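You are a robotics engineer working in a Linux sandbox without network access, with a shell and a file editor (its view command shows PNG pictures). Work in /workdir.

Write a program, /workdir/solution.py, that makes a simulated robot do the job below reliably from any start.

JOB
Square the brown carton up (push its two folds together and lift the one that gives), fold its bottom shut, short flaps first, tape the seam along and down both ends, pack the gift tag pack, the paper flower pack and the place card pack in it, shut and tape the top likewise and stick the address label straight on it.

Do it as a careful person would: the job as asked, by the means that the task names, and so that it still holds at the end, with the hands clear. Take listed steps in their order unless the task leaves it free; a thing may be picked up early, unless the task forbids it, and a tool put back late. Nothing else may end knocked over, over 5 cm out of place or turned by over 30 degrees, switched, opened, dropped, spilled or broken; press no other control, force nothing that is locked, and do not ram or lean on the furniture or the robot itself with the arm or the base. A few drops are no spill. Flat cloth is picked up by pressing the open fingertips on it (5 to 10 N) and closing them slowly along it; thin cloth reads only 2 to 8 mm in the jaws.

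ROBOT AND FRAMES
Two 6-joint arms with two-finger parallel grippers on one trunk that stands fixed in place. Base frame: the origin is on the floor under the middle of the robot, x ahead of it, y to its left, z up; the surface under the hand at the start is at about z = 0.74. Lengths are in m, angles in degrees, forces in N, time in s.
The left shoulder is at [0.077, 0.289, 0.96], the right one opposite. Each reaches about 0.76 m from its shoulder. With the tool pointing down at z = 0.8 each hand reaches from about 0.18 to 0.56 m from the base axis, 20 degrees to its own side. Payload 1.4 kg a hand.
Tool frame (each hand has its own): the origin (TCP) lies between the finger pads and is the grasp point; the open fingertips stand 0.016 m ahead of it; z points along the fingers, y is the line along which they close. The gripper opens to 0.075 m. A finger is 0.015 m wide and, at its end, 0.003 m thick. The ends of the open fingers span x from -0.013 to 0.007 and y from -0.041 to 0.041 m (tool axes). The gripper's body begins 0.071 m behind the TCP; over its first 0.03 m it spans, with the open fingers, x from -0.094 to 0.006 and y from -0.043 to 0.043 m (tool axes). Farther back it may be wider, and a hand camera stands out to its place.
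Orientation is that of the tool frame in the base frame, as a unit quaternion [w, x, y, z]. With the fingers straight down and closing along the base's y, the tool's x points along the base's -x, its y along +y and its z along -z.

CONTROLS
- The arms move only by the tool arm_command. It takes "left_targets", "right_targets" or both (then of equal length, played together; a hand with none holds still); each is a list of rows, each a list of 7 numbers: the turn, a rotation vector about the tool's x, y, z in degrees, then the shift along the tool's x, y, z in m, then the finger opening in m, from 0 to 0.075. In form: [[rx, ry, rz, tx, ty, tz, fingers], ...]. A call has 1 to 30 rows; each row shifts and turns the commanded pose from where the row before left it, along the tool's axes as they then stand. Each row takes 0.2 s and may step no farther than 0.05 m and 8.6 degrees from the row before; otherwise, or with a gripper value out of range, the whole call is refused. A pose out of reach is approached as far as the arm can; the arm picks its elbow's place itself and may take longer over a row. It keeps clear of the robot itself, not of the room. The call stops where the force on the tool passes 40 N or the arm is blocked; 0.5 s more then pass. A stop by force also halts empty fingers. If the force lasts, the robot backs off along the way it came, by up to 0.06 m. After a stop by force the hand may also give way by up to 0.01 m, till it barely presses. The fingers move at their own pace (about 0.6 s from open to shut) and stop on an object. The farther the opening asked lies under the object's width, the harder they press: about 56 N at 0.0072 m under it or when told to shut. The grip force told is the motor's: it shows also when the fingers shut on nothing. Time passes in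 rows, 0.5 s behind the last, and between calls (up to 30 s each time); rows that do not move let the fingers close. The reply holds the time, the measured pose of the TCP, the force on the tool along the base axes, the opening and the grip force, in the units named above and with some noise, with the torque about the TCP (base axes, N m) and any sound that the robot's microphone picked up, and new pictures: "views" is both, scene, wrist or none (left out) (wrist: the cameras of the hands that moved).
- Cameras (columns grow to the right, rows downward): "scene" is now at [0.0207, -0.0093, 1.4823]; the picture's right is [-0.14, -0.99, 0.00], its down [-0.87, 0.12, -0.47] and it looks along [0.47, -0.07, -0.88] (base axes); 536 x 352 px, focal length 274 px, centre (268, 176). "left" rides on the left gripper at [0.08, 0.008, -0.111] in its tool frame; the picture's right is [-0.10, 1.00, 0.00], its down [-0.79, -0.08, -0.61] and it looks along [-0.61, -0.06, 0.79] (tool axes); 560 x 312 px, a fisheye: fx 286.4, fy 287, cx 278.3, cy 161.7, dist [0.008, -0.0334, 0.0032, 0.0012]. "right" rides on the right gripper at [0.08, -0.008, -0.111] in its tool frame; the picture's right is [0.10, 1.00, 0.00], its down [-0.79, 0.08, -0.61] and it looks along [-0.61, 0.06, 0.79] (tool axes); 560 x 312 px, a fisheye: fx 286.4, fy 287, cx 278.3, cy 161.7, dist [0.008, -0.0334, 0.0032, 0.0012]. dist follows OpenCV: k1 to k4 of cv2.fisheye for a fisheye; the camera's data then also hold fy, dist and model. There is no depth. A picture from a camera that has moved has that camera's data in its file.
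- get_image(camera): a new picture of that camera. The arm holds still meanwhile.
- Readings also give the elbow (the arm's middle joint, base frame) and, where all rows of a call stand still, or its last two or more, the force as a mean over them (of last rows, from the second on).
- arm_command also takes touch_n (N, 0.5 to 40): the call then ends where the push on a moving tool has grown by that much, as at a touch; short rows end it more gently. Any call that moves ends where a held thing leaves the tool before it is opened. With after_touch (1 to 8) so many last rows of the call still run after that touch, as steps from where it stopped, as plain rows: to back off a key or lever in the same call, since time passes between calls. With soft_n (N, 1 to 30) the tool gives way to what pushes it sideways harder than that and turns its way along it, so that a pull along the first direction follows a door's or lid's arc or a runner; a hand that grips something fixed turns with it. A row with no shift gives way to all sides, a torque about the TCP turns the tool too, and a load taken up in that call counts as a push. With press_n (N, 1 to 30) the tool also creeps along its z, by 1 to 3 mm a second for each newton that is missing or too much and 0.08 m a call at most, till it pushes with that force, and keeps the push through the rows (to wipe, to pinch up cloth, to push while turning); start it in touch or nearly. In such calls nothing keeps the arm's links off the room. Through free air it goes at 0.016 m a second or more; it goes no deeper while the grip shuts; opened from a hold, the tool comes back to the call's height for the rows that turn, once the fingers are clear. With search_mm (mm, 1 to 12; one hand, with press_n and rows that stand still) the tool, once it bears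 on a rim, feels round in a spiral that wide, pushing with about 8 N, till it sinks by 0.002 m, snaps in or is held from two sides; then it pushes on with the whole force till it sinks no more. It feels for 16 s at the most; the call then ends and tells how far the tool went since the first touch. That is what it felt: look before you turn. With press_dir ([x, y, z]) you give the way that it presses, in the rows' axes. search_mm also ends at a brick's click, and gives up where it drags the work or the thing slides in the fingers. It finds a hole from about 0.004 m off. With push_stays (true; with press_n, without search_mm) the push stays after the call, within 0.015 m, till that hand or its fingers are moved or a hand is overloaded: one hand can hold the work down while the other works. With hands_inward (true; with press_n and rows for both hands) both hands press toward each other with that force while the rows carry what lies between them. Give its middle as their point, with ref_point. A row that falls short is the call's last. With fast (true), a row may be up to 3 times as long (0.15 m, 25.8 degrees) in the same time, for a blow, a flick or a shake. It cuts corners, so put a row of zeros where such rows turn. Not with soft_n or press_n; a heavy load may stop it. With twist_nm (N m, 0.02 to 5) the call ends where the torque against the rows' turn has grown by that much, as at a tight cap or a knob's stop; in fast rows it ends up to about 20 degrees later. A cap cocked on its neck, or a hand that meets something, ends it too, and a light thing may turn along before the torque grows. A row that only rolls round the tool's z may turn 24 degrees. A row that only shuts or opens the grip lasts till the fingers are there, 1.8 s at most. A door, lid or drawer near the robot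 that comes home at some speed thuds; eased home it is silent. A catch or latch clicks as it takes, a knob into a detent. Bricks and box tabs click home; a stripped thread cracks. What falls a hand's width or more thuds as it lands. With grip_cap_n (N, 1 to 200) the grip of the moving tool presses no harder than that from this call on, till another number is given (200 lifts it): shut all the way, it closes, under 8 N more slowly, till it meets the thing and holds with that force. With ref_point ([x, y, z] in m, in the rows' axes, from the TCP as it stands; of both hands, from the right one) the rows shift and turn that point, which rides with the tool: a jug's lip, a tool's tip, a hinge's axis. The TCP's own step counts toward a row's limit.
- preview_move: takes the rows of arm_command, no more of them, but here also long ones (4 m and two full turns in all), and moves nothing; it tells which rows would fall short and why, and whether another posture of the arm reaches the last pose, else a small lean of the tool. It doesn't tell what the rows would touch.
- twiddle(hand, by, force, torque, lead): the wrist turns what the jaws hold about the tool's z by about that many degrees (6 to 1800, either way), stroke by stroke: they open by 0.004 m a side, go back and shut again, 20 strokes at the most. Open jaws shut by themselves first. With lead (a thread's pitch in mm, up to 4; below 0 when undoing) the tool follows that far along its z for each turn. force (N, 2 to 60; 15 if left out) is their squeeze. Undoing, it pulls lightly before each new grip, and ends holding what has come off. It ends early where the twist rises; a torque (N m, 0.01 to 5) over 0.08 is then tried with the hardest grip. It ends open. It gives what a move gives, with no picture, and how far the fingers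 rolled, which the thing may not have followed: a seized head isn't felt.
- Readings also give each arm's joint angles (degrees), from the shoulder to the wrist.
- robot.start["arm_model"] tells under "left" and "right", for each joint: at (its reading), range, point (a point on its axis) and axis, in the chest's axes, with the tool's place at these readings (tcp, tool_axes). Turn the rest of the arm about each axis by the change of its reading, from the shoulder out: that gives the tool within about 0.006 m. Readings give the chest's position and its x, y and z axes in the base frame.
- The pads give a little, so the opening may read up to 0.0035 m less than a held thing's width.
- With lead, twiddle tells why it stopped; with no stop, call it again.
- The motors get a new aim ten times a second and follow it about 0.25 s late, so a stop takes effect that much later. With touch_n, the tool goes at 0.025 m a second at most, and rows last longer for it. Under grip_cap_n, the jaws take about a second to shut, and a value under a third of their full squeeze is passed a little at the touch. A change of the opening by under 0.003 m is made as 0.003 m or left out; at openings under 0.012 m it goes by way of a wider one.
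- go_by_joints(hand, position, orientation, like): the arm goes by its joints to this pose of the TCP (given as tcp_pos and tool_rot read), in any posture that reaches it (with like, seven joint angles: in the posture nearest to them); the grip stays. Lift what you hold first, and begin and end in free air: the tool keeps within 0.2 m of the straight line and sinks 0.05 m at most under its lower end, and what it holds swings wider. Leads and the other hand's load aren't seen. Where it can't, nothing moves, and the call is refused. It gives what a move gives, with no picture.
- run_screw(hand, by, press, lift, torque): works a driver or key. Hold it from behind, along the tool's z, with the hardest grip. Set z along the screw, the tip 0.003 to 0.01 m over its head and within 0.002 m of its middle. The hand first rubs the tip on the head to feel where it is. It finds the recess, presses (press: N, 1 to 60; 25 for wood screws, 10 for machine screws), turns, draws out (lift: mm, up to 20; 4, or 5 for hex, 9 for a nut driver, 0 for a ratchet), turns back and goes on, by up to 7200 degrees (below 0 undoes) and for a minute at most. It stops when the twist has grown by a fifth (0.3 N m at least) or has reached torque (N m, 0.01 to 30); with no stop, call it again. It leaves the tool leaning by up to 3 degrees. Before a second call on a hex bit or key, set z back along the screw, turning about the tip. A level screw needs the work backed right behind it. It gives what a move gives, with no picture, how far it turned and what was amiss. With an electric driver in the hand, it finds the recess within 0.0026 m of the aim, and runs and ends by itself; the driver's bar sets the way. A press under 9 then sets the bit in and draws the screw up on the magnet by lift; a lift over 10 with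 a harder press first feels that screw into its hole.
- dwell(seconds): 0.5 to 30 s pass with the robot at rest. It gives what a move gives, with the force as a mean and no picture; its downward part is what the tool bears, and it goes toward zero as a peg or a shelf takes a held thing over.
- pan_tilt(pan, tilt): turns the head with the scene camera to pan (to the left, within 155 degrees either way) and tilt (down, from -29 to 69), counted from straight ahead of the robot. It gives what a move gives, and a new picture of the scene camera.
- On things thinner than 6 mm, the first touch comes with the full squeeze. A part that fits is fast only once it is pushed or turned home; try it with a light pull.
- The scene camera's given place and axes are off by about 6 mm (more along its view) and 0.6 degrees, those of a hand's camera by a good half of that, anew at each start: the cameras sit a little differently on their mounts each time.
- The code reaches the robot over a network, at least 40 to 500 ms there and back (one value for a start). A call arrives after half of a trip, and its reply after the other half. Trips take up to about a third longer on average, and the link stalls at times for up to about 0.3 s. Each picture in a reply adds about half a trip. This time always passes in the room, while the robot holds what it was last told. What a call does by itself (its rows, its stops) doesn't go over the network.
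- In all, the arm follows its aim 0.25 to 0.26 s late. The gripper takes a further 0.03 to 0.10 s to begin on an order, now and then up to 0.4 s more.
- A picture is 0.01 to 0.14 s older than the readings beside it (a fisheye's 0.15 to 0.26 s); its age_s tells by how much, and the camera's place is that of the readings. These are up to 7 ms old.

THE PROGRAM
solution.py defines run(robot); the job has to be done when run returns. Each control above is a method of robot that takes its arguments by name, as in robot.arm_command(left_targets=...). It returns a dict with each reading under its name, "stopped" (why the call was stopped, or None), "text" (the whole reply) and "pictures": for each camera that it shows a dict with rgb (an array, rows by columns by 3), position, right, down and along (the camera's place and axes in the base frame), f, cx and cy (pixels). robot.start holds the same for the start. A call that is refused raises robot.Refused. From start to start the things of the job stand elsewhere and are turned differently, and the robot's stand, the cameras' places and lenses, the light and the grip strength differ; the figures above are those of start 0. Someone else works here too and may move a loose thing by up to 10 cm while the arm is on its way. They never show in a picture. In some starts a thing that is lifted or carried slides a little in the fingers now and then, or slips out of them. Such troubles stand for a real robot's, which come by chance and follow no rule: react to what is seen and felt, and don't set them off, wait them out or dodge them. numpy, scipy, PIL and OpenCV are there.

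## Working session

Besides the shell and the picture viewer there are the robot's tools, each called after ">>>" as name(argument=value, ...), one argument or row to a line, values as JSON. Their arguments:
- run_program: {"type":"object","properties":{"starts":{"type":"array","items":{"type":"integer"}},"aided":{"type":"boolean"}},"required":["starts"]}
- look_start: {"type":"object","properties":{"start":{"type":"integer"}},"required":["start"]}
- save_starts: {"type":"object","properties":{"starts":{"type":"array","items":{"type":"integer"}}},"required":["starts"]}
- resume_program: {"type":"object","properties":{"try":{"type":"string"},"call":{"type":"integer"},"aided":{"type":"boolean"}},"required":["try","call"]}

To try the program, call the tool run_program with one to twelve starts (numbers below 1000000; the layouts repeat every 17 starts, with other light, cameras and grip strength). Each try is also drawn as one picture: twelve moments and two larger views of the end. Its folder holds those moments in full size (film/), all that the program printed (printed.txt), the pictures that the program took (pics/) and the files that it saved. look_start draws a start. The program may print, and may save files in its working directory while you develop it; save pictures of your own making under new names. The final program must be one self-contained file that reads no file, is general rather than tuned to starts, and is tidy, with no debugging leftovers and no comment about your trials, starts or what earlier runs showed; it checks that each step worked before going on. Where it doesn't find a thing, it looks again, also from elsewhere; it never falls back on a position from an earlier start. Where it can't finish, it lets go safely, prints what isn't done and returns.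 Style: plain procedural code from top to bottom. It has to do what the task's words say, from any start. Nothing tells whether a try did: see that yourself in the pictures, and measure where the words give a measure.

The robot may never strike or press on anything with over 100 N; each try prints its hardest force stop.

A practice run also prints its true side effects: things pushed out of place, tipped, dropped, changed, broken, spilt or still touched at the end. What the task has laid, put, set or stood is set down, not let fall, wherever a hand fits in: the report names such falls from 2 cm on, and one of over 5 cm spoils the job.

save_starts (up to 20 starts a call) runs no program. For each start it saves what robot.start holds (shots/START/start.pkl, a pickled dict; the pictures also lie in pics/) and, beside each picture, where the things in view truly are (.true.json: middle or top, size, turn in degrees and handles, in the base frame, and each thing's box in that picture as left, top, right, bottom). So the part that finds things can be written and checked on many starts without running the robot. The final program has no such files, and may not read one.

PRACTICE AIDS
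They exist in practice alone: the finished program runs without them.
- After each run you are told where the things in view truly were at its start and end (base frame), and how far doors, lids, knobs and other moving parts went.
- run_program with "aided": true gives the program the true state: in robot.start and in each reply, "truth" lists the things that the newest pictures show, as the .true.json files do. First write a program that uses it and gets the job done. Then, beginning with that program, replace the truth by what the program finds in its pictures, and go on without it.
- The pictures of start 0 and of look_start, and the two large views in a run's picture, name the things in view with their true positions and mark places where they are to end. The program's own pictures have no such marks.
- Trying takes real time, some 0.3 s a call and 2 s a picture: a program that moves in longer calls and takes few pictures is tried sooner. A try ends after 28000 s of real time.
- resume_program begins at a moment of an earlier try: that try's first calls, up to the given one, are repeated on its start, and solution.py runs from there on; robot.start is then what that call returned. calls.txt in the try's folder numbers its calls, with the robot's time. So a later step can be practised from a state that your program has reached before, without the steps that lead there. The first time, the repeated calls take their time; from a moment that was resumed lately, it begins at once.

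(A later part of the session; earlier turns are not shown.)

>>> run_program(
  starts=[63,68,71,72,75,77,78,84],
  aided=true,
)

```text
start 63: the program ran to its end; ended at 1085 s after 535 calls; force stops 1, the hardest at 40 N; side effects: none; picture: runs/094_start63/film.png
truly, at the start (base frame, m): brown carton middle [0.435, -0.229, 0.742], turned -81.0 degrees; gift tag pack middle [0.375, -0.003, 0.752], turned -114.0 degrees; brown carton inside top [0.396, -0.235, 0.818], turned -81.0 degrees; paper flower pack middle [0.361, 0.122, 0.757], turned -82.0 degrees; place card pack middle [0.498, 0.031, 0.755], turned 55.0 degrees; address label middle [0.627, 0.054, 0.815], turned -67.0 degrees; brown carton left bottom flap middle [0.351, -0.207, 0.748], turned to 0.0 degrees (shut 90.0, open 0.0); brown carton front bottom flap middle [0.352, -0.242, 0.742], turned to 0.0 degrees (shut 90.0, open 0.0); brown carton left wall middle [0.43, -0.194, 0.748], turned to 2.0 degrees (shut 90.0, open 0.0); brown carton back bottom flap middle [0.376, -0.39, 0.751], turned to 0.0 degrees (shut 90.0, open 0.0); brown carton back wall middle [0.459, -0.377, 0.751], turned to 178.0 degrees (shut 90.0, open 0.0); brown carton left top flap middle [0.509, -0.182, 0.748], turned to 0.0 degrees (shut 90.0, open 0.0); brown carton front top flap middle [0.518, -0.216, 0.742], turned to 0.0 degrees (shut 90.0, open 0.0); brown carton back top flap middle [0.542, -0.364, 0.751], turned to 0.0 degrees (shut 90.0, open 0.0); blue tape gun middle [0.494, -0.563, 0.769], turned 7.0 degrees
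truly, at the end (base frame, m): brown carton middle [0.359, -0.252, 0.787], turned 91.0 degrees; gift tag pack middle [0.477, -0.26, 0.759], turned 90.0 degrees; brown carton inside top [0.436, -0.251, 0.748], turned 91.0 degrees; paper flower pack middle [0.361, 0.122, 0.757], turned -82.0 degrees; place card pack middle [0.498, 0.031, 0.755], turned 55.0 degrees; address label middle [0.627, 0.054, 0.815], turned -67.0 degrees; brown carton left top flap middle [0.437, -0.379, 0.864], turned to -22.3 degrees (shut 90.0, open 0.0); blue tape gun middle [0.411, -0.545, 0.769], turned 37.0 degrees; brown carton front top flap middle [0.353, -0.252, 0.871], turned to -9.1 degrees (shut 90.0, open 0.0); brown carton left wall middle [0.437, -0.364, 0.787], turned to 91.1 degrees (shut 90.0, open 0.0); brown carton left bottom flap middle [0.437, -0.326, 0.746], turned to 89.9 degrees (shut 90.0, open 0.0)
truly, parts that move: brown carton left bottom flap turns from 90 (shut) to 0 (open) degrees: 0 at the start, 0 to 151.1 on the way, 89.9 at the end; brown carton front bottom flap turns from 90 (shut) to 0 (open) degrees: 0 at the start, -20.1 to 90.4 on the way, 90.3 at the end; brown carton left wall turns from 90 (shut) to 0 (open) degrees: 2 at the start, 2 to 135 on the way, 91.1 at the end; brown carton back bottom flap turns from 90 (shut) to 0 (open) degrees: 0 at the start, -32.8 to 90.3 on the way, 90 at the end; brown carton back wall turns from 90 (shut) to 0 (open) degrees: 178 at the start, 45 to 178 on the way, 88.9 at the end; brown carton left top flap turns from 90 (shut) to 0 (open) degrees: 0 at the start, -45.5 to 0.4 on the way, -22.3 at the end; brown carton front top flap turns from 90 (shut) to 0 (open) degrees: 0 at the start, -23 to 4.8 on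 the way, -9.1 at the end; brown carton back top flap turns from 90 (shut) to 0 (open) degrees: 0 at the start, -30.3 to 13.2 on the way, -13.2 at the end
0 7 3] [#172 flat [ 55 -52 111] T0 4 -1] [#183 flat [ 53 -52 119] T0 6 -4] BBB#231 tapi thud #249 turn Trouble in taping the other half of the bottom: drop 0.63
[#276 heel [ 54 -57 132] T90 1 -3] B[#287 flat [ 66 -49 120] T0 11 4] [#298 flat [ 53 -51 117] T0 6 1] Trouble in taping the other half of the bottom: stopped in row 3 (right hand): the force on the tool passed its limit at 40 N (the readings are from after the stop); the commanded pose is now the measured one
   at #306 t627 [('tape_right_half', 1629), ('move_gun', 1538), ('carry_gun', 1529), ('take_gun', 1426), ('after_stop', 305)]
[#323 flat [ 44 -55  33] T0 3 -2] BTrouble in taping the other half of the bottom: stopped in row 5 (right hand): the held thing left the tool; the commanded pose is now the measured one
   at #338 t693 [('tape_right_half', 1634), ('lay_strip', 1581), ('steer', 1572), ('roll', 1567), ('after_stop', 305)]
BB[#357 heel [ 50 -59 127] T90 13 3] [#366 flat [ 63 -53 104] T0 7 3] [#377 flat [ 53 -52 138] T0 10 6] [#388 flat [ 46 -53 155] T0 9 0] BBB#436 tapi thud #446 tipp  [3 1] -1 sh1 [ 44 -25  -2]
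#459 stan  [5 2] -0 sh1 [ 43 -25   0]
has_moved True ('carton', 0.29, 0.37)
#487 spread_short_flaps (8, 0.48) [5 0] 0 sh1 [ 43 -25   0]
#487 spre Trouble in packing the gift tag pack: row 11 steps farther than a row can; nothing moved
   at #488 t999 [('pack', 1871), ('take_pack', 1797), ('reach_over', 2090), ('reach_over', 946), ('look_from', 804)]
set 1 seen [45. -6.] -88 (0.91, np.float64(0.42)) [42, -8, 19] 90.0 0 #509 pack 
Trouble in packing the paper flower pack: row 10 steps farther than a row can; nothing moved
   at #509 t1045 [('pack', 1870), ('slide', 1780), ('travel', 419)]
Trouble in packing the paper flower pack: row 10 steps farther than a row can; nothing moved
   at #512 t1052 [('travel', 419)]
Trouble in packing the paper flower pack: row 10 steps farther than a row can; nothing moved
   at #515 t1058 [('travel', 419)]
Trouble in packing the paper flower pack: row 10 steps farther than a row can; nothing moved
   at #518 t1064 [('travel', 419)]
Trouble in taking the hands away: row 10 steps farther than a row can; nothing moved
   at #521 t1070 [('withdraw', 2033), ('travel', 419)]
#529 taki Not done: packing the paper flower pack; packing the place card pack; looking the packed carton over; folding the top shut; taping one half of the top; turning the carton round for the top; taping the other half of the top; sticking the label on; putting the tape gun back.

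start 68: the program ran to its end; ended at 1249 s after 607 calls; force stops 0; side effects: none; picture: runs/094_start68/film.png
truly, at the start (base frame, m): brown carton middle [0.417, -0.15, 0.742], turned -90.0 degrees; gift tag pack middle [0.37, 0.026, 0.752], turned 28.0 degrees; brown carton inside top [0.377, -0.15, 0.818], turned -90.0 degrees; paper flower pack middle [0.328, 0.137, 0.757], turned -158.0 degrees; place card pack middle [0.443, 0.137, 0.755], turned -147.0 degrees; address label middle [0.544, 0.1, 0.815], turned -90.0 degrees; brown carton front bottom flap middle [0.333, -0.15, 0.742], turned to 0.0 degrees (shut 90.0, open 0.0); brown carton back bottom flap middle [0.333, -0.3, 0.751], turned to 0.0 degrees (shut 90.0, open 0.0); brown carton back wall middle [0.417, -0.3, 0.751], turned to 178.0 degrees (shut 90.0, open 0.0); brown carton left bottom flap middle [0.337, -0.115, 0.748], turned to 0.0 degrees (shut 90.0, open 0.0); brown carton left wall middle [0.417, -0.115, 0.748], turned to 2.0 degrees (shut 90.0, open 0.0); brown carton front top flap middle [0.501, -0.15, 0.742], turned to 0.0 degrees (shut 90.0, open 0.0); brown carton back top flap middle [0.501, -0.3, 0.751], turned to 0.0 degrees (shut 90.0, open 0.0); brown carton left top flap middle [0.497, -0.115, 0.748], turned to 0.0 degrees (shut 90.0, open 0.0); blue tape gun middle [0.457, -0.515, 0.769], turned 0.0 degrees; label feeder middle [0.577, 0.1, 0.777], turned -90.0 degrees
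truly, at the end (base frame, m): brown carton middle [0.517, -0.174, 0.787], turned -87.0 degrees; address label middle [0.416, -0.187, 0.835], turned -178.0 degrees; blue tape gun middle [0.457, -0.517, 0.769], turned 0.0 degrees; brown carton right wall middle [0.446, -0.29, 0.787], turned to 89.4 degrees (shut 90.0, open 0.0); brown carton right top flap middle [0.444, -0.252, 0.829], turned to 90.4 degrees (shut 90.0, open 0.0)
truly, parts that move: brown carton front bottom flap turns from 90 (shut) to 0 (open) degrees: 0 at the start, -25.5 to 90.4 on the way, 90.2 at the end; brown carton back bottom flap turns from 90 (shut) to 0 (open) degrees: 0 at the start, -31.3 to 90.4 on the way, 90.1 at the end; brown carton back wall turns from 90 (shut) to 0 (open) degrees: 178 at the start, 45 to 178 on the way, 90.6 at the end; brown carton left bottom flap turns from 90 (shut) to 0 (open) degrees: 0 at the start, 0 to 151.9 on the way, 89.8 at the end; brown carton left wall turns from 90 (shut) to 0 (open) degrees: 2 at the start, 2 to 135 on the way, 89.4 at the end; brown carton front top flap turns from 90 (shut) to 0 (open) degrees: 0 at the start, -23.5 to 90.4 on the way, 90.3 at the end; brown carton back top flap turns from 90 (shut) to 0 (open) degrees: 0 at the start, -32.3 to 90.4 on the way, 90.3 at the end; brown carton left top flap turns from 90 (shut) to 0 (open) degrees: 0 at the start, -45.7 to 151.6 on the way, 90.4 at the end
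#41 find #41 find #53 layi #73 easi #87 squa  [ 2 -2] 0 sh2 [ 42 -20  -1]
  #95 ['fingers:387', 'stand_up:1253'] right hand out of reach, approached as far as the arm can: row 1 (row 1: the arm can't take that pose from this posture; short by 0.0 m and 3.0 degree
#101 stan  [3 1] 0 sh0 [ 43 -16  -1]
depth 0.052 height 0.005 #129 fold 
Trouble in taping one half of the bottom: drop 0.79
[#156 flat [ 53 -59  82] T0 4 0] [#167 flat [ 46 -53  91] T0 6 0] #209 tapi thud #227 turn Trouble in taping the other half of the bottom: drop 0.71
[#254 flat [ 56 -65  80] T0 3 0] [#265 flat [ 48 -57  70] T0 2 -14] #307 tapi thud #317 tipp  [2 2] 0 sh-1 [ 41 -21   3]
#330 stan  [2 1] 0 sh-1 [ 43 -21   0]
#346 spre set 1 seen [45.  1.] -93 (0.87, np.float64(0.55)) [43, -1, 19] -93.0 0 #359 pack 
set -0 seen [-21.   2.] -91 (0.88, np.float64(0.89)) [-24, 0, 23] 88.0 3 #382 pack 
set 0 seen [-24.  -2.] -2 (0.57, np.float64(0.67)) [-24, -5, 55] 178.0 3 #405 pack 
#409 look depth 0.054 height 0.005 #429 fold 
#459 tapi #477 turn Trouble in taping the other half of the top: drop 0.42
#509 insist (6, 0.7) [2 2] 1 sh-1 [ 44 -18   4]
[#515 heel [ 52 -60 113] T90 13 13] [#524 flat [ 66 -60  68] T0 5 2] [#535 flat [ 56 -57  60] T0 1 -7] [#546 flat [ 46 -53  67] T0 7 0] #562 tapi label 0.00 label 0.94 #591 stic #591  [-26.  -7.   2.] -178.0 0 [0.834, 0.835] carton -87.0 []
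#603 putt #607 taki The job is done.

start 71: the program ran to its end; ended at 954 s after 477 calls; force stops 0; side effects: none; picture: runs/094_start71/film.png
truly, at the start (base frame, m): brown carton middle [0.323, -0.203, 0.742], turned -59.0 degrees; gift tag pack middle [0.259, 0.058, 0.752], turned -83.0 degrees; brown carton inside top [0.289, -0.223, 0.818], turned -59.0 degrees; paper flower pack middle [0.283, 0.206, 0.757], turned 104.0 degrees; place card pack middle [0.387, 0.127, 0.755], turned -81.0 degrees; address label middle [0.498, 0.131, 0.815], turned -94.0 degrees; brown carton left wall middle [0.305, -0.173, 0.748], turned to 2.0 degrees (shut 90.0, open 0.0); brown carton left bottom flap middle [0.236, -0.213, 0.748], turned to 0.0 degrees (shut 90.0, open 0.0); brown carton front bottom flap middle [0.251, -0.246, 0.742], turned to 0.0 degrees (shut 90.0, open 0.0); brown carton left top flap middle [0.374, -0.132, 0.748], turned to 0.0 degrees (shut 90.0, open 0.0); brown carton front top flap middle [0.395, -0.16, 0.742], turned to 0.0 degrees (shut 90.0, open 0.0); brown carton back wall middle [0.399, -0.332, 0.751], turned to 178.0 degrees (shut 90.0, open 0.0); brown carton back bottom flap middle [0.327, -0.375, 0.751], turned to 0.0 degrees (shut 90.0, open 0.0); brown carton back top flap middle [0.471, -0.289, 0.751], turned to 0.0 degrees (shut 90.0, open 0.0); label feeder middle [0.531, 0.129, 0.777], turned -94.0 degrees; blue tape gun middle [0.49, -0.538, 0.769], turned 11.0 degrees
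truly, at the end (base frame, m): brown carton middle [0.503, -0.158, 0.787], turned -86.0 degrees; brown carton inside top [0.426, -0.163, 0.748], turned -86.0 degrees; address label middle [0.393, -0.167, 0.836], turned -175.0 degrees; blue tape gun middle [0.49, -0.54, 0.769], turned 10.0 degrees; brown carton right wall middle [0.434, -0.278, 0.787], turned to 87.4 degrees (shut 90.0, open 0.0); brown carton right top flap middle [0.43, -0.24, 0.829], turned to 90.1 degrees (shut 90.0, open 0.0)
truly, parts that move: brown carton left wall turns from 90 (shut) to 0 (open) degrees: 2 at the start, 2 to 135 on the way, 87.4 at the end; brown carton left bottom flap turns from 90 (shut) to 0 (open) degrees: 0 at the start, 0 to 152.5 on the way, 89.8 at the end; brown carton front bottom flap turns from 90 (shut) to 0 (open) degrees: 0 at the start, -23.8 to 90.3 on the way, 90.2 at the end; brown carton left top flap turns from 90 (shut) to 0 (open) degrees: 0 at the start, -50.3 to 153.2 on the way, 91.4 at the end; brown carton front top flap turns from 90 (shut) to 0 (open) degrees: 0 at the start, -23.5 to 90.3 on the way, 90.3 at the end; brown carton back wall turns from 90 (shut) to 0 (open) degrees: 178 at the start, 45 to 178 on the way, 92.6 at the end; brown carton back bottom flap turns from 90 (shut) to 0 (open) degrees: 0 at the start, -34.1 to 90.3 on the way, 90 at the end; brown carton back top flap turns from 90 (shut) to 0 (open) degrees: 0 at the start, -32.6 to 90.3 on the way, 90.3 at the end
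#42 find #42 find #54 layi #74 easi #88 squa  [3 2] -1 sh2 [ 40 -22   1]
#101 stan  [5 2] 0 sh-2 [ 43 -16  -1]
depth 0.051 height 0.002 #129 fold 
#159 tapi #186 turn #216 tapi #226 tipp  [2 8] -0 sh-3 [ 39 -20  -3]
#239 stan  [4 4] 1 sh-3 [ 41 -21   1]
#255 spre set 0 seen [42. -1.] -88 (0.86, np.float64(0.6)) [36, -3, 19] 92.0 0 #268 pack 
set 1 seen [-24.  -0.] -90 (0.91, np.float64(0.7)) [-28, -2, 24] -90.0 0 #291 pack 
#307 place  err [4 0] 9.6 [0.59 0.5 ] [  0.407   0.215 -74.38 ]
set 1 seen [-22.  -0.] 1 (0.72, np.float64(0.78)) [-27, -4, 56] -179.0 0 #330 pack 
#334 look depth 0.052 height 0.002 #354 fold 
#384 tapi #402 turn #432 tapi label 0.00 label 0.94 #461 stic #461  [-37.  -0.   3.] -175.0 0 [0.834, 0.837] carton -86.0 []
#473 putt #477 taki The job is done.

start 72: the program ran to its end; ended at 1350 s after 639 calls; force stops 0; side effects: none; picture: runs/094_start72/film.png
truly, at the start (base frame, m): gift tag pack middle [0.337, 0.038, 0.752], turned -52.0 degrees; brown carton inside top [0.401, -0.181, 0.818], turned -88.0 degrees; paper flower pack middle [0.337, 0.193, 0.757], turned 14.0 degrees; place card pack middle [0.457, 0.089, 0.755], turned -79.0 degrees; address label middle [0.563, 0.113, 0.815], turned -97.0 degrees; brown carton left bottom flap middle [0.36, -0.148, 0.748], turned to 0.0 degrees (shut 90.0, open 0.0); brown carton front bottom flap middle [0.357, -0.183, 0.742], turned to 0.0 degrees (shut 90.0, open 0.0); brown carton left wall middle [0.44, -0.145, 0.748], turned to 2.0 degrees (shut 90.0, open 0.0); brown carton back bottom flap middle [0.362, -0.333, 0.751], turned to 0.0 degrees (shut 90.0, open 0.0); brown carton left top flap middle [0.52, -0.142, 0.748], turned to 0.0 degrees (shut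 90.0, open 0.0); brown carton back wall middle [0.446, -0.33, 0.751], turned to 178.0 degrees (shut 90.0, open 0.0); brown carton front top flap middle [0.525, -0.177, 0.742], turned to 0.0 degrees (shut 90.0, open 0.0); brown carton back top flap middle [0.53, -0.327, 0.751], turned to 0.0 degrees (shut 90.0, open 0.0); label feeder middle [0.596, 0.109, 0.777], turned -97.0 degrees; blue tape gun middle [0.491, -0.518, 0.769], turned -2.0 degrees; carton leaflet middle [0.777, -0.2, 0.873], turned -90.0 degrees
truly, at the end (base frame, m): brown carton middle [0.512, -0.159, 0.787], turned -85.0 degrees; brown carton inside top [0.435, -0.165, 0.748], turned -85.0 degrees; address label middle [0.404, -0.172, 0.835], turned -176.0 degrees; blue tape gun middle [0.49, -0.52, 0.769], turned 0.0 degrees; brown carton right wall middle [0.444, -0.279, 0.787], turned to 88.4 degrees (shut 90.0, open 0.0)
truly, parts that move: brown carton left bottom flap turns from 90 (shut) to 0 (open) degrees: 0 at the start, 0 to 151.8 on the way, 89.7 at the end; brown carton front bottom flap turns from 90 (shut) to 0 (open) degrees: 0 at the start, -25.5 to 90.4 on the way, 90.2 at the end; brown carton left wall turns from 90 (shut) to 0 (open) degrees: 2 at the start, 2 to 135 on the way, 88.4 at the end; brown carton back bottom flap turns from 90 (shut) to 0 (open) degrees: 0 at the start, -28.9 to 90.4 on the way, 90.1 at the end; brown carton left top flap turns from 90 (shut) to 0 (open) degrees: 0 at the start, -49 to 152 on the way, 90.7 at the end; brown carton back wall turns from 90 (shut) to 0 (open) degrees: 178 at the start, 45 to 178 on the way, 91.6 at the end; brown carton front top flap turns from 90 (shut) to 0 (open) degrees: 0 at the start, -21.6 to 90.4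 on the way, 90.3 at the end; brown carton back top flap turns from 90 (shut) to 0 (open) degrees: 0 at the start, -29.1 to 90.4 on the way, 90.2 at the end
#42 find #42 find #54 layi #66 easi #80 squa  [ 1 -5] 0 sh2 [ 45 -21   0]
  #88 ['fingers:387', 'stand_up:1253'] right hand out of reach, approached as far as the arm can: row 1 (row 1: the arm can't take that pose from this posture; short by 0.0 m and 3.0 degree
#94 stan  [ 2 -7] 0 sh0 [ 43 -17  -1]
depth 0.052 height 0.004 #122 fold 
Trouble in taping one half of the bottom: drop 0.62
[#149 flat [ 61 -54 127] T0 3 2] [#160 flat [ 49 -53 135] T0 5 3] #200 tapi thud #227 turn Trouble in taping the other half of the bottom: drop 0.68
[#254 heel [ 51 -64 112] T90 7 3] [#263 flat [ 65 -61  89] T0 1 0] [#274 flat [ 55 -56  95] T0 3 5] [#285 flat [ 46 -53 105] T0 3 3] #327 tapi thud #337 tipp  [ 0 -1] -0 sh-2 [ 37 -21  -4]
#359 stan  [ 1 -5] -0 sh-2 [ 41 -21   1]
#375 spre set -1 seen [41. -1.] -89 (0.89, np.float64(0.49)) [41, 1, 19] 91.0 0 #388 pack 
set -0 seen [-28.  -2.] -89 (0.81, np.float64(0.98)) [-28, -1, 23] -89.0 3 #411 pack 
set -1 seen [-22.   0.] 2 (0.65, np.float64(0.9)) [-20, 1, 55] -178.0 3 #434 pack 
#438 look depth 0.053 height 0.004 #458 fold 
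Trouble in taping one half of the top: drop 0.40
[#496 heel [ 49 -62  86] T90 3 4] [#505 flat [ 63 -66  59] T0 4 3] [#516 flat [ 53 -59  60] T0 4 3] [#527 flat [ 45 -54  62] T0 3 2] tape [-100   46   49] #546 tapi #564 turn #594 tapi label 0.00 label 0.99 #623 stic #623  [-31.   2.   2.] -176.0 0 [0.835, 0.835] carton -85.0 []
#635 putt #639 taki The job is done.

start 75: the program ran to its end; ended at 1386 s after 697 calls; force stops 0; side effects: none; picture: runs/094_start75/film.png
truly, at the start (base frame, m): brown carton middle [0.471, -0.185, 0.742], turned -90.0 degrees; gift tag pack middle [0.335, -0.015, 0.752], turned 26.0 degrees; brown carton inside top [0.432, -0.185, 0.818], turned -90.0 degrees; paper flower pack middle [0.336, 0.154, 0.757], turned -107.0 degrees; place card pack middle [0.436, 0.04, 0.755], turned 97.0 degrees; address label middle [0.563, 0.067, 0.815], turned -79.0 degrees; brown carton back bottom flap middle [0.389, -0.335, 0.751], turned to 0.0 degrees (shut 90.0, open 0.0); brown carton front bottom flap middle [0.388, -0.186, 0.742], turned to 0.0 degrees (shut 90.0, open 0.0); brown carton back wall middle [0.473, -0.335, 0.751], turned to 178.0 degrees (shut 90.0, open 0.0); brown carton left bottom flap middle [0.391, -0.15, 0.748], turned to 0.0 degrees (shut 90.0, open 0.0); brown carton left wall middle [0.471, -0.15, 0.748], turned to 2.0 degrees (shut 90.0, open 0.0); brown carton back top flap middle [0.557, -0.334, 0.751], turned to 0.0 degrees (shut 90.0, open 0.0); brown carton front top flap middle [0.555, -0.184, 0.742], turned to 0.0 degrees (shut 90.0, open 0.0); brown carton left top flap middle [0.551, -0.149, 0.748], turned to 0.0 degrees (shut 90.0, open 0.0); blue tape gun middle [0.498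, -0.571, 0.769], turned 3.0 degrees; carton leaflet middle [0.776, -0.228, 0.873], turned -89.0 degrees
truly, at the end (base frame, m): brown carton middle [0.514, -0.165, 0.787], turned -88.0 degrees; brown carton inside top [0.438, -0.167, 0.748], turned -88.0 degrees; address label middle [0.41, -0.176, 0.835], turned -178.0 degrees; blue tape gun middle [0.5, -0.572, 0.769], turned 6.0 degrees; brown carton right wall middle [0.441, -0.282, 0.787], turned to 87.5 degrees (shut 90.0, open 0.0); brown carton right top flap middle [0.439, -0.244, 0.829], turned to 90.0 degrees (shut 90.0, open 0.0)
truly, parts that move: brown carton back bottom flap turns from 90 (shut) to 0 (open) degrees: 0 at the start, -29.3 to 90.3 on the way, 90 at the end; brown carton front bottom flap turns from 90 (shut) to 0 (open) degrees: 0 at the start, -24.4 to 90.3 on the way, 90.2 at the end; brown carton back wall turns from 90 (shut) to 0 (open) degrees: 178 at the start, 45 to 178 on the way, 92.5 at the end; brown carton left bottom flap turns from 90 (shut) to 0 (open) degrees: 0 at the start, 0 to 152.3 on the way, 89.8 at the end; brown carton left wall turns from 90 (shut) to 0 (open) degrees: 2 at the start, 2 to 135 on the way, 87.5 at the end; brown carton back top flap turns from 90 (shut) to 0 (open) degrees: 0 at the start, -29.3 to 90.3 on the way, 90.1 at the end; brown carton front top flap turns from 90 (shut) to 0 (open) degrees: 0 at the start, -19.4 to 90.4 on the way, 90.3 at the end; brown carton left top flap turns from 90 (shut) to 0 (open) degrees: 0 at the start, -47.8 to 149.3 on the way, 90 at the end
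#41 find #41 find #53 layi #73 easi #87 squa  [ 2 -1] -0 sh2 [ 45 -21   0]
#100 stan  [3 0] 0 sh-1 [ 43 -18  -1]
depth 0.052 height 0.001 #128 fold 
Trouble in taping one half of the bottom: drop 0.09
#161 insist (8, 0.61) [ 2 -1] 0 sh-3 [ 44 -18   5]
[#167 flat [ 55 -64  43] T0 5 -20] [#178 flat [ 47 -54  68] T0 7 5] #194 tapi thud #212 push_round (10, 0.6) [2 1] 1 sh-3 [ 46 -17  71]
#230 turn Trouble in taping the other half of the bottom: drop 0.64
[#257 heel [ 53 -60  98] T90 4 3] [#266 flat [ 67 -60  82] T0 4 2] [#277 flat [ 56 -56  82] T0 7 5] [#288 flat [ 45 -53  87] T0 7 4] #330 tapi thud #349 tipp  [2 4] 0 sh-3 [ 40 -23  -2]
#362 stan  [3 0] 1 sh-3 [ 42 -23   1]
#379 spre set 1 seen [40. -4.] -88 (0.84, np.float64(0.49)) [38, -6, 19] -88.0 0 #392 pack 
set 1 seen [-25.  -5.] -89 (0.86, np.float64(0.85)) [-26, -7, 23] 90.0 3 #415 pack 
Trouble in packing the place card pack: stopped in row 3 (right hand): the held thing left the tool; the commanded pose is now the measured one
   at #434 t881 [('pack', 1871), ('take_pack', 1803), ('after_stop', 305)]
set 1 seen [-21.   0.] 3 (0.65, np.float64(0.75)) [-20, -1, 55] 1.0 3 #456 pack 
#460 look depth 0.051 height 0.001 #480 fold 
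Trouble in taping one half of the top: drop 0.71
[#507 flat [ 62 -47 105] T0 3 3] [#518 flat [ 51 -51 105] T0 5 2] [#529 flat [ 45 -53 106] T0 5 2] #571 tapi #589 turn tape [13 27 79] tape [-1  1 48] tape [13 27 79] tape [ 0  1 53] #652 tapi label 0.00 label 0.98 #681 stic #681  [-29.  -4.   2.] -178.0 0 [0.835, 0.835] carton -88.0 []
#693 putt #697 taki The job is done.

start 77: the program ran to its end; ended at 1429 s after 714 calls; force stops 0; side effects: order gun was dropped, not set down; picture: runs/094_start77/film.png
truly, at the start (base frame, m): brown carton middle [0.499, -0.193, 0.742], turned -118.0 degrees; gift tag pack middle [0.366, -0.004, 0.752], turned -171.0 degrees; brown carton inside top [0.464, -0.175, 0.818], turned -118.0 degrees; paper flower pack middle [0.404, 0.136, 0.757], turned -117.0 degrees; place card pack middle [0.512, 0.03, 0.755], turned -94.0 degrees; address label middle [0.621, 0.046, 0.815], turned -59.0 degrees; brown carton back bottom flap middle [0.355, -0.287, 0.751], turned to 0.0 degrees (shut 90.0, open 0.0); brown carton front bottom flap middle [0.425, -0.154, 0.742], turned to 0.0 degrees (shut 90.0, open 0.0); brown carton right bottom flap middle [0.342, -0.32, 0.744], turned to -0.0 degrees (shut 90.0, open 0.0); brown carton left bottom flap middle [0.445, -0.125, 0.748], turned to 0.0 degrees (shut 90.0, open 0.0); brown carton back wall middle [0.429, -0.326, 0.751], turned to 178.0 degrees (shut 90.0, open 0.0); brown carton left wall middle [0.515, -0.162, 0.748], turned to 2.0 degrees (shut 90.0, open 0.0); brown carton back top flap middle [0.503, -0.365, 0.751], turned to 0.0 degrees (shut 90.0, open 0.0); brown carton front top flap middle [0.573, -0.232, 0.742], turned to 0.0 degrees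 (shut 90.0, open 0.0); brown carton left top flap middle [0.586, -0.199, 0.748], turned to 0.0 degrees (shut 90.0, open 0.0)
truly, at the end (base frame, m): brown carton middle [0.509, -0.164, 0.787], turned -86.0 degrees; brown carton inside top [0.433, -0.17, 0.748], turned -86.0 degrees; address label middle [0.403, -0.174, 0.835], turned -175.0 degrees; brown carton right wall middle [0.44, -0.283, 0.787], turned to 88.4 degrees (shut 90.0, open 0.0); brown carton right top flap middle [0.437, -0.245, 0.829], turned to 90.4 degrees (shut 90.0, open 0.0)
truly, parts that move: brown carton back bottom flap turns from 90 (shut) to 0 (open) degrees: 0 at the start, -29.3 to 90.4 on the way, 90 at the end; brown carton front bottom flap turns from 90 (shut) to 0 (open) degrees: 0 at the start, -27.2 to 90.4 on the way, 90.2 at the end; brown carton right bottom flap turns from 90 (shut) to 0 (open) degrees: -0 at the start, -0 to 151 on the way, 89.7 at the end; brown carton left bottom flap turns from 90 (shut) to 0 (open) degrees: 0 at the start, 0 to 152.3 on the way, 89.8 at the end; brown carton back wall turns from 90 (shut) to 0 (open) degrees: 178 at the start, 45 to 178 on the way, 91.6 at the end; brown carton left wall turns from 90 (shut) to 0 (open) degrees: 2 at the start, 2 to 135 on the way, 88.4 at the end; brown carton back top flap turns from 90 (shut) to 0 (open) degrees: 0 at the start, -28.6 to 90.3 on the way, 90.2 at the end; brown carton front top flap turns from 90 (shut) to 0 (open) degrees: 0 at the start, -22.1 to 90.3 on the way, 90.3 at the end
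#41 find #41 find #53 layi #73 easi #87 squa  [ 0 -5] 0 sh2 [ 45 -22  -5]
#100 stan  [ 2 -3] -0 sh1 [ 43 -18  -1]
depth 0.053 height 0.002 #128 fold 
Trouble in taping one half of the bottom: drop 0.19
[#166 heel [ 40 -65  83] T90 9 5] [#175 flat [ 53 -69  61] T0 4 5] [#186 flat [ 48 -59  60] T0 2 3] #202 tapi #220 turn Trouble in taping the other half of the bottom: drop 1.00
[#247 rned [ 34 -69 103] T176 1 1] [#275 nose [ 49 -49 -46] T90 15 0] [#284 nose [ 46 -51 -44] T90 13 4] Trouble in taping the other half of the bottom: no place for the hand to look from
   at #290 t606 [('tape_right_half', 1629), ('move_gun', 1537), ('right_gun', 1512), ('find_fallen_gun', 2153), ('find_fallen_gun', 1506)]
Trouble in taping the other half of the bottom: no place for the hand to look from
   at #301 t630 [('tape_right_half', 1629), ('move_gun', 1537), ('right_gun', 1512), ('find_fallen_gun', 2153), ('find_fallen_gun', 1506)]
[#315 nose [ 43 -54 -58] T90 17 -6] [#324 flat [ 35 -62  -7] T0 4 0] #366 tapi thud #385 tipp  [ 1 -1] 0 sh-2 [ 43 -23  -5]
#398 stan  [ 2 -2] -0 sh-2 [ 42 -23   0]
has_moved True ('carton', 0.26, 0.32)
#425 spre set 1 seen [35. -4.] -91 (0.86, np.float64(0.51)) [37, 0, 19] 89.0 0 #438 pack 
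set 1 seen [-32.  -8.] -90 (0.9, np.float64(0.7)) [-30, -6, 23] 90.0 3 #461 pack 
Trouble in packing the place card pack: stopped in row 3 (right hand): the held thing left the tool; the commanded pose is now the measured one
   at #480 t988 [('pack', 1871), ('take_pack', 1803), ('after_stop', 305)]
set 2 seen [-25.  -1.] -1 (0.67, np.float64(0.81)) [-25, 1, 54] 179.0 3 #502 pack 
#506 look depth 0.052 height 0.002 #526 fold 
#556 tapi #574 turn Trouble in taping the other half of the top: drop 0.77
[#601 rned [ 37 -45  80] T176 1 -3] [#629 flat [ 42 -62  32] T0 1 0] #671 tapi label 0.00 label 1.00 #700 stic #700  [-31.   5.   2.] -175.0 0 [0.835, 0.835] carton -86.0 []
#710 putt #714 taki The job is done.

start 78: the program ran to its end; ended at 1289 s after 638 calls; force stops 0; side effects: none; picture: runs/094_start78/film.png
truly, at the start (base frame, m): brown carton middle [0.458, -0.274, 0.742], turned -79.0 degrees; gift tag pack middle [0.345, -0.056, 0.752], turned -29.0 degrees; brown carton inside top [0.419, -0.282, 0.818], turned -79.0 degrees; paper flower pack middle [0.305, 0.096, 0.757], turned 27.0 degrees; place card pack middle [0.433, 0.087, 0.755], turned -105.0 degrees; address label middle [0.572, 0.095, 0.815], turned -84.0 degrees; brown carton left bottom flap middle [0.373, -0.255, 0.748], turned to 0.0 degrees (shut 90.0, open 0.0); brown carton front bottom flap middle [0.375, -0.29, 0.742], turned to 0.0 degrees (shut 90.0, open 0.0); brown carton left wall middle [0.451, -0.24, 0.748], turned to 2.0 degrees (shut 90.0, open 0.0); brown carton left top flap middle [0.529, -0.224, 0.748], turned to 0.0 degrees (shut 90.0, open 0.0); brown carton back bottom flap middle [0.404, -0.437, 0.751], turned to 0.0 degrees (shut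 90.0, open 0.0); brown carton front top flap middle [0.54, -0.258, 0.742], turned to 0.0 degrees (shut 90.0, open 0.0); brown carton back wall middle [0.486, -0.421, 0.751], turned to 178.0 degrees (shut 90.0, open 0.0); brown carton back top flap middle [0.569, -0.405, 0.751], turned to 0.0 degrees (shut 90.0, open 0.0)
truly, at the end (base frame, m): brown carton middle [0.5, -0.173, 0.787], turned -90.0 degrees; brown carton inside top [0.423, -0.173, 0.748], turned -90.0 degrees; address label middle [0.572, 0.095, 0.815], turned -84.0 degrees; brown carton right wall middle [0.422, -0.288, 0.787], turned to 87.4 degrees (shut 90.0, open 0.0); brown carton right top flap middle [0.421, -0.25, 0.829], turned to 90.1 degrees (shut 90.0, open 0.0)
truly, parts that move: brown carton left bottom flap turns from 90 (shut) to 0 (open) degrees: 0 at the start, 0 to 153.2 on the way, 89.7 at the end; brown carton front bottom flap turns from 90 (shut) to 0 (open) degrees: 0 at the start, -22.8 to 90.3 on the way, 90 at the end; brown carton left wall turns from 90 (shut) to 0 (open) degrees: 2 at the start, 2 to 135 on the way, 87.4 at the end; brown carton left top flap turns from 90 (shut) to 0 (open) degrees: 0 at the start, -45.1 to 153.8 on the way, 91.5 at the end; brown carton back bottom flap turns from 90 (shut) to 0 (open) degrees: 0 at the start, -30.3 to 90.3 on the way, 90 at the end; brown carton front top flap turns from 90 (shut) to 0 (open) degrees: 0 at the start, -21.2 to 90.4 on the way, 90.3 at the end; brown carton back wall turns from 90 (shut) to 0 (open) degrees: 178 at the start, 45 to 178 on the way, 92.6 at the end; brown carton back top flap turns from 90 (shut) to 0 (open) degrees: 0 at the start, -30.2 to 90.3 on the way, 90.3 at the end
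#41 find #41 find #53 layi #73 easi #87 squa  [ 3 -5] -1 sh2 [ 44 -32   0]
#100 stan  [ 3 -7] 0 sh0 [ 43 -25  -1]
depth 0.052 height 0.005 #128 fold 
Trouble in taping one half of the bottom: drop 0.89
[#155 flat [ 55 -65  62] T0 2 -4] [#166 flat [ 47 -56  74] T0 4 4] flat 0 #171 gun err [0 0] -4.5 [0.65 0.51] [ 0.474 -0.563 65.482]
tape [12 13 16] #216 tapi thud #234 turn tape [-9 -5  7] #267 tapi #277 tipp  [2 0] -0 sh-3 [ 43 -26  -5]
#290 stan  [ 2 -5] -0 sh-3 [ 44 -26   0]
has_moved True ('carton', 0.32, 0.4)
#317 spre set -1 seen [37.  4.] -90 (0.82, np.float64(0.48)) [39, 4, 19] 91.0 0 #341 pack 
set 1 seen [-27.   6.] -90 (0.91, np.float64(0.75)) [-26, 8, 23] -89.0 3 #354 pack 
Trouble in packing the place card pack: stopped in row 1 (right hand): the held thing left the tool; the commanded pose is now the measured one
   at #374 t773 [('pack', 1872), ('put_in', 1835), ('travel', 419), ('after_stop', 305)]
set 0 seen [-23.  -2.] 1 (0.64, np.float64(0.73)) [-22, 1, 54] -179.0 3 #400 pack 
#404 look depth 0.053 #414 fold_short_flaps (8, 0.49) [ 2 -3] -1 sh-3 [ 44 -26   0]
height 0.005 #424 fold 
Trouble in taping one half of the top: drop 0.07
[#462 flat [ 54 -74  46] T0 16 -30] [#473 flat [ 50 -62  80] T0 5 4] [#484 flat [ 46 -54  75] T0 4 -1] tape [-100   43   46] #503 tapi thud #521 turn Trouble in taping the other half of the top: drop 0.84
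[#548 rned [ 33 -58 127] T176 4 0] [#576 flat [ 42 -64  25] T0 3 2] Trouble in taping the other half of the top: stopped in row 10 (right hand): the held thing left the tool; the commanded pose is now the measured one
   at #612 t1233 [('tape_right_half', 1634), ('lay_strip', 1598), ('swing_gun', 2172), ('swing_gun', 1388), ('after_stop', 305)]
#620 insist (8, 0.68) [ 2 -4] -1 sh-3 [ 43 -18  -1]
Trouble in taping the other half of the top: no place for the hand to look from
   at #623 t1260 [('tape_right_half', 1629), ('move_gun', 1537), ('right_gun', 1512), ('find_fallen_gun', 2153), ('find_fallen_gun', 1506)]
Trouble in taping the other half of the top: no place for the hand to look from
   at #634 t1283 [('tape_right_half', 1629), ('move_gun', 1537), ('right_gun', 1512), ('find_fallen_gun', 2153), ('find_fallen_gun', 1506)]
#638 taki thud Not done: taping the other half of the top; sticking the label on; putting the tape gun back.

start 84: the program ran to its end; ended at 1252 s after 615 calls; force stops 0; side effects: none; picture: runs/094_start84/film.png
truly, at the start (base frame, m): brown carton middle [0.419, -0.159, 0.742], turned -101.0 degrees; gift tag pack middle [0.339, 0.075, 0.752], turned -80.0 degrees; brown carton inside top [0.38, -0.151, 0.818], turned -101.0 degrees; paper flower pack middle [0.324, 0.237, 0.757], turned -119.0 degrees; place card pack middle [0.435, 0.138, 0.755], turned -91.0 degrees; address label middle [0.515, 0.15, 0.815], turned -78.0 degrees; brown carton front bottom flap middle [0.337, -0.143, 0.742], turned to 0.0 degrees (shut 90.0, open 0.0); brown carton back bottom flap middle [0.309, -0.29, 0.751], turned to 0.0 degrees (shut 90.0, open 0.0); brown carton back wall middle [0.391, -0.306, 0.751], turned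 to 178.0 degrees (shut 90.0, open 0.0); brown carton left bottom flap middle [0.347, -0.109, 0.748], turned to 0.0 degrees (shut 90.0, open 0.0); brown carton left wall middle [0.426, -0.124, 0.748], turned to 2.0 degrees (shut 90.0, open 0.0); brown carton front top flap middle [0.501, -0.174, 0.742], turned to 0.0 degrees (shut 90.0, open 0.0); brown carton left top flap middle [0.504, -0.139, 0.748], turned to 0.0 degrees (shut 90.0, open 0.0); brown carton back top flap middle [0.473, -0.322, 0.751], turned to 0.0 degrees (shut 90.0, open 0.0); blue tape gun middle [0.53, -0.46, 0.769], turned 7.0 degrees; carton leaflet middle [0.772, -0.132, 0.873], turned -89.0 degrees
truly, at the end (base frame, m): brown carton middle [0.502, -0.172, 0.787], turned -91.0 degrees; brown carton inside top [0.426, -0.171, 0.748], turned -91.0 degrees; address label middle [0.515, 0.15, 0.815], turned -78.0 degrees; brown carton right wall middle [0.424, -0.286, 0.787], turned to 87.4 degrees (shut 90.0, open 0.0); brown carton right top flap middle [0.423, -0.248, 0.829], turned to 90.0 degrees (shut 90.0, open 0.0)
truly, parts that move: brown carton front bottom flap turns from 90 (shut) to 0 (open) degrees: 0 at the start, -25.3 to 90.4 on the way, 90.2 at the end; brown carton back bottom flap turns from 90 (shut) to 0 (open) degrees: 0 at the start, -27.9 to 90.3 on the way, 90.1 at the end; brown carton back wall turns from 90 (shut) to 0 (open) degrees: 178 at the start, 45.1 to 178 on the way, 92.6 at the end; brown carton left bottom flap turns from 90 (shut) to 0 (open) degrees: 0 at the start, -0.1 to 153.8 on the way, 89.8 at the end; brown carton left wall turns from 90 (shut) to 0 (open) degrees: 2 at the start, 2 to 134.9 on the way, 87.4 at the end; brown carton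 front top flap turns from 90 (shut) to 0 (open) degrees: 0 at the start, -22.5 to 90.3 on the way, 90.3 at the end; brown carton left top flap turns from 90 (shut) to 0 (open) degrees: 0 at the start, -46.7 to 146.4 on the way, 90 at the end; brown carton back top flap turns from 90 (shut) to 0 (open) degrees: 0 at the start, -27.5 to 90.3 on the way, 90.2 at the end
#41 find #41 find #53 layi #73 easi #87 squa thud  [ 1 -1] -0 sh2 [ 42 -19  -4]
#100 stan  [ 2 -2] 1 sh-3 [ 43 -17   0]
depth 0.052 height 0.004 #128 fold 
Trouble in taping one half of the bottom: drop 0.63
[#155 heel [ 53 -59 117] T90 4 -3] [#164 flat [ 66 -53  99] T0 3 2] [#175 flat [ 54 -53 100] T0 5 2] [#186 flat [ 45 -53 114] T0 5 2] tape [-100   48   50] #231 tapi #249 turn Trouble in taping the other half of the bottom: drop 0.08
#281 insist (8, 0.62) [-1  0] 0 sh-3 [ 44 -17   7]
[#287 heel [ 47 -56 103] T90 3 3] [#296 flat [ 60 -54  83] T0 6 4] [#307 flat [ 49 -53  78] T0 4 -1] tape [-100   35   41] #326 tapi thud #336 tipp  [-1  6] -0 sh-3 [ 42 -21   3]
#349 stan  [ 2 -1] 0 sh-3 [ 42 -22   0]
has_moved False ('carton', 0.28, 0.31)
#365 spre set 4 seen [46.  3.] -90 (0.87, np.float64(0.52)) [44, 3, 19] 90.0 0 #378 pack 
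set 3 seen [-27.   2.] -90 (0.9, np.float64(0.7)) [-27, 0, 24] 90.0 0 #401 pack 
set 5 seen [-25.   0.] 0 (0.71, np.float64(0.84)) [-25, -1, 56] 180.0 0 #424 pack 
#428 look depth 0.051 height 0.004 #448 fold 
Trouble in taping one half of the top: drop 0.24
[#486 heel [ 51 -56 114] T90 5 -3] [#495 flat [ 64 -52  95] T0 6 3] [#506 flat [ 51 -52  95] T0 5 2] [#517 flat [ 45 -53  96] T0 4 0] tape [-100   50   63] #536 tapi #554 turn Trouble in taping the other half of the top: drop 0.35
#586 insist (5, 0.73) [ 1 -1] 0 sh-3 [ 43 -17  -1]
Trouble in taping the other half of the top: no place for the hand to look from
   at #589 t1200 [('tape_right_half', 1629), ('move_gun', 1537), ('right_gun', 1512), ('find_fallen_gun', 2153), ('find_fallen_gun', 1506)]
Trouble in taping the other half of the top: no place for the hand to look from
   at #600 t1223 [('tape_right_half', 1629), ('move_gun', 1537), ('right_gun', 1512), ('find_fallen_gun', 2153), ('find_fallen_gun', 1506)]
Trouble in taping the other half of the top: no place for the hand to look from
   at #611 t1246 [('tape_right_half', 1629), ('move_gun', 1537), ('right_gun', 1512), ('find_fallen_gun', 2153), ('find_fallen_gun', 1506)]
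#615 taki Not done: taping the other half of the top; sticking the label on; putting the tape gun back.
```

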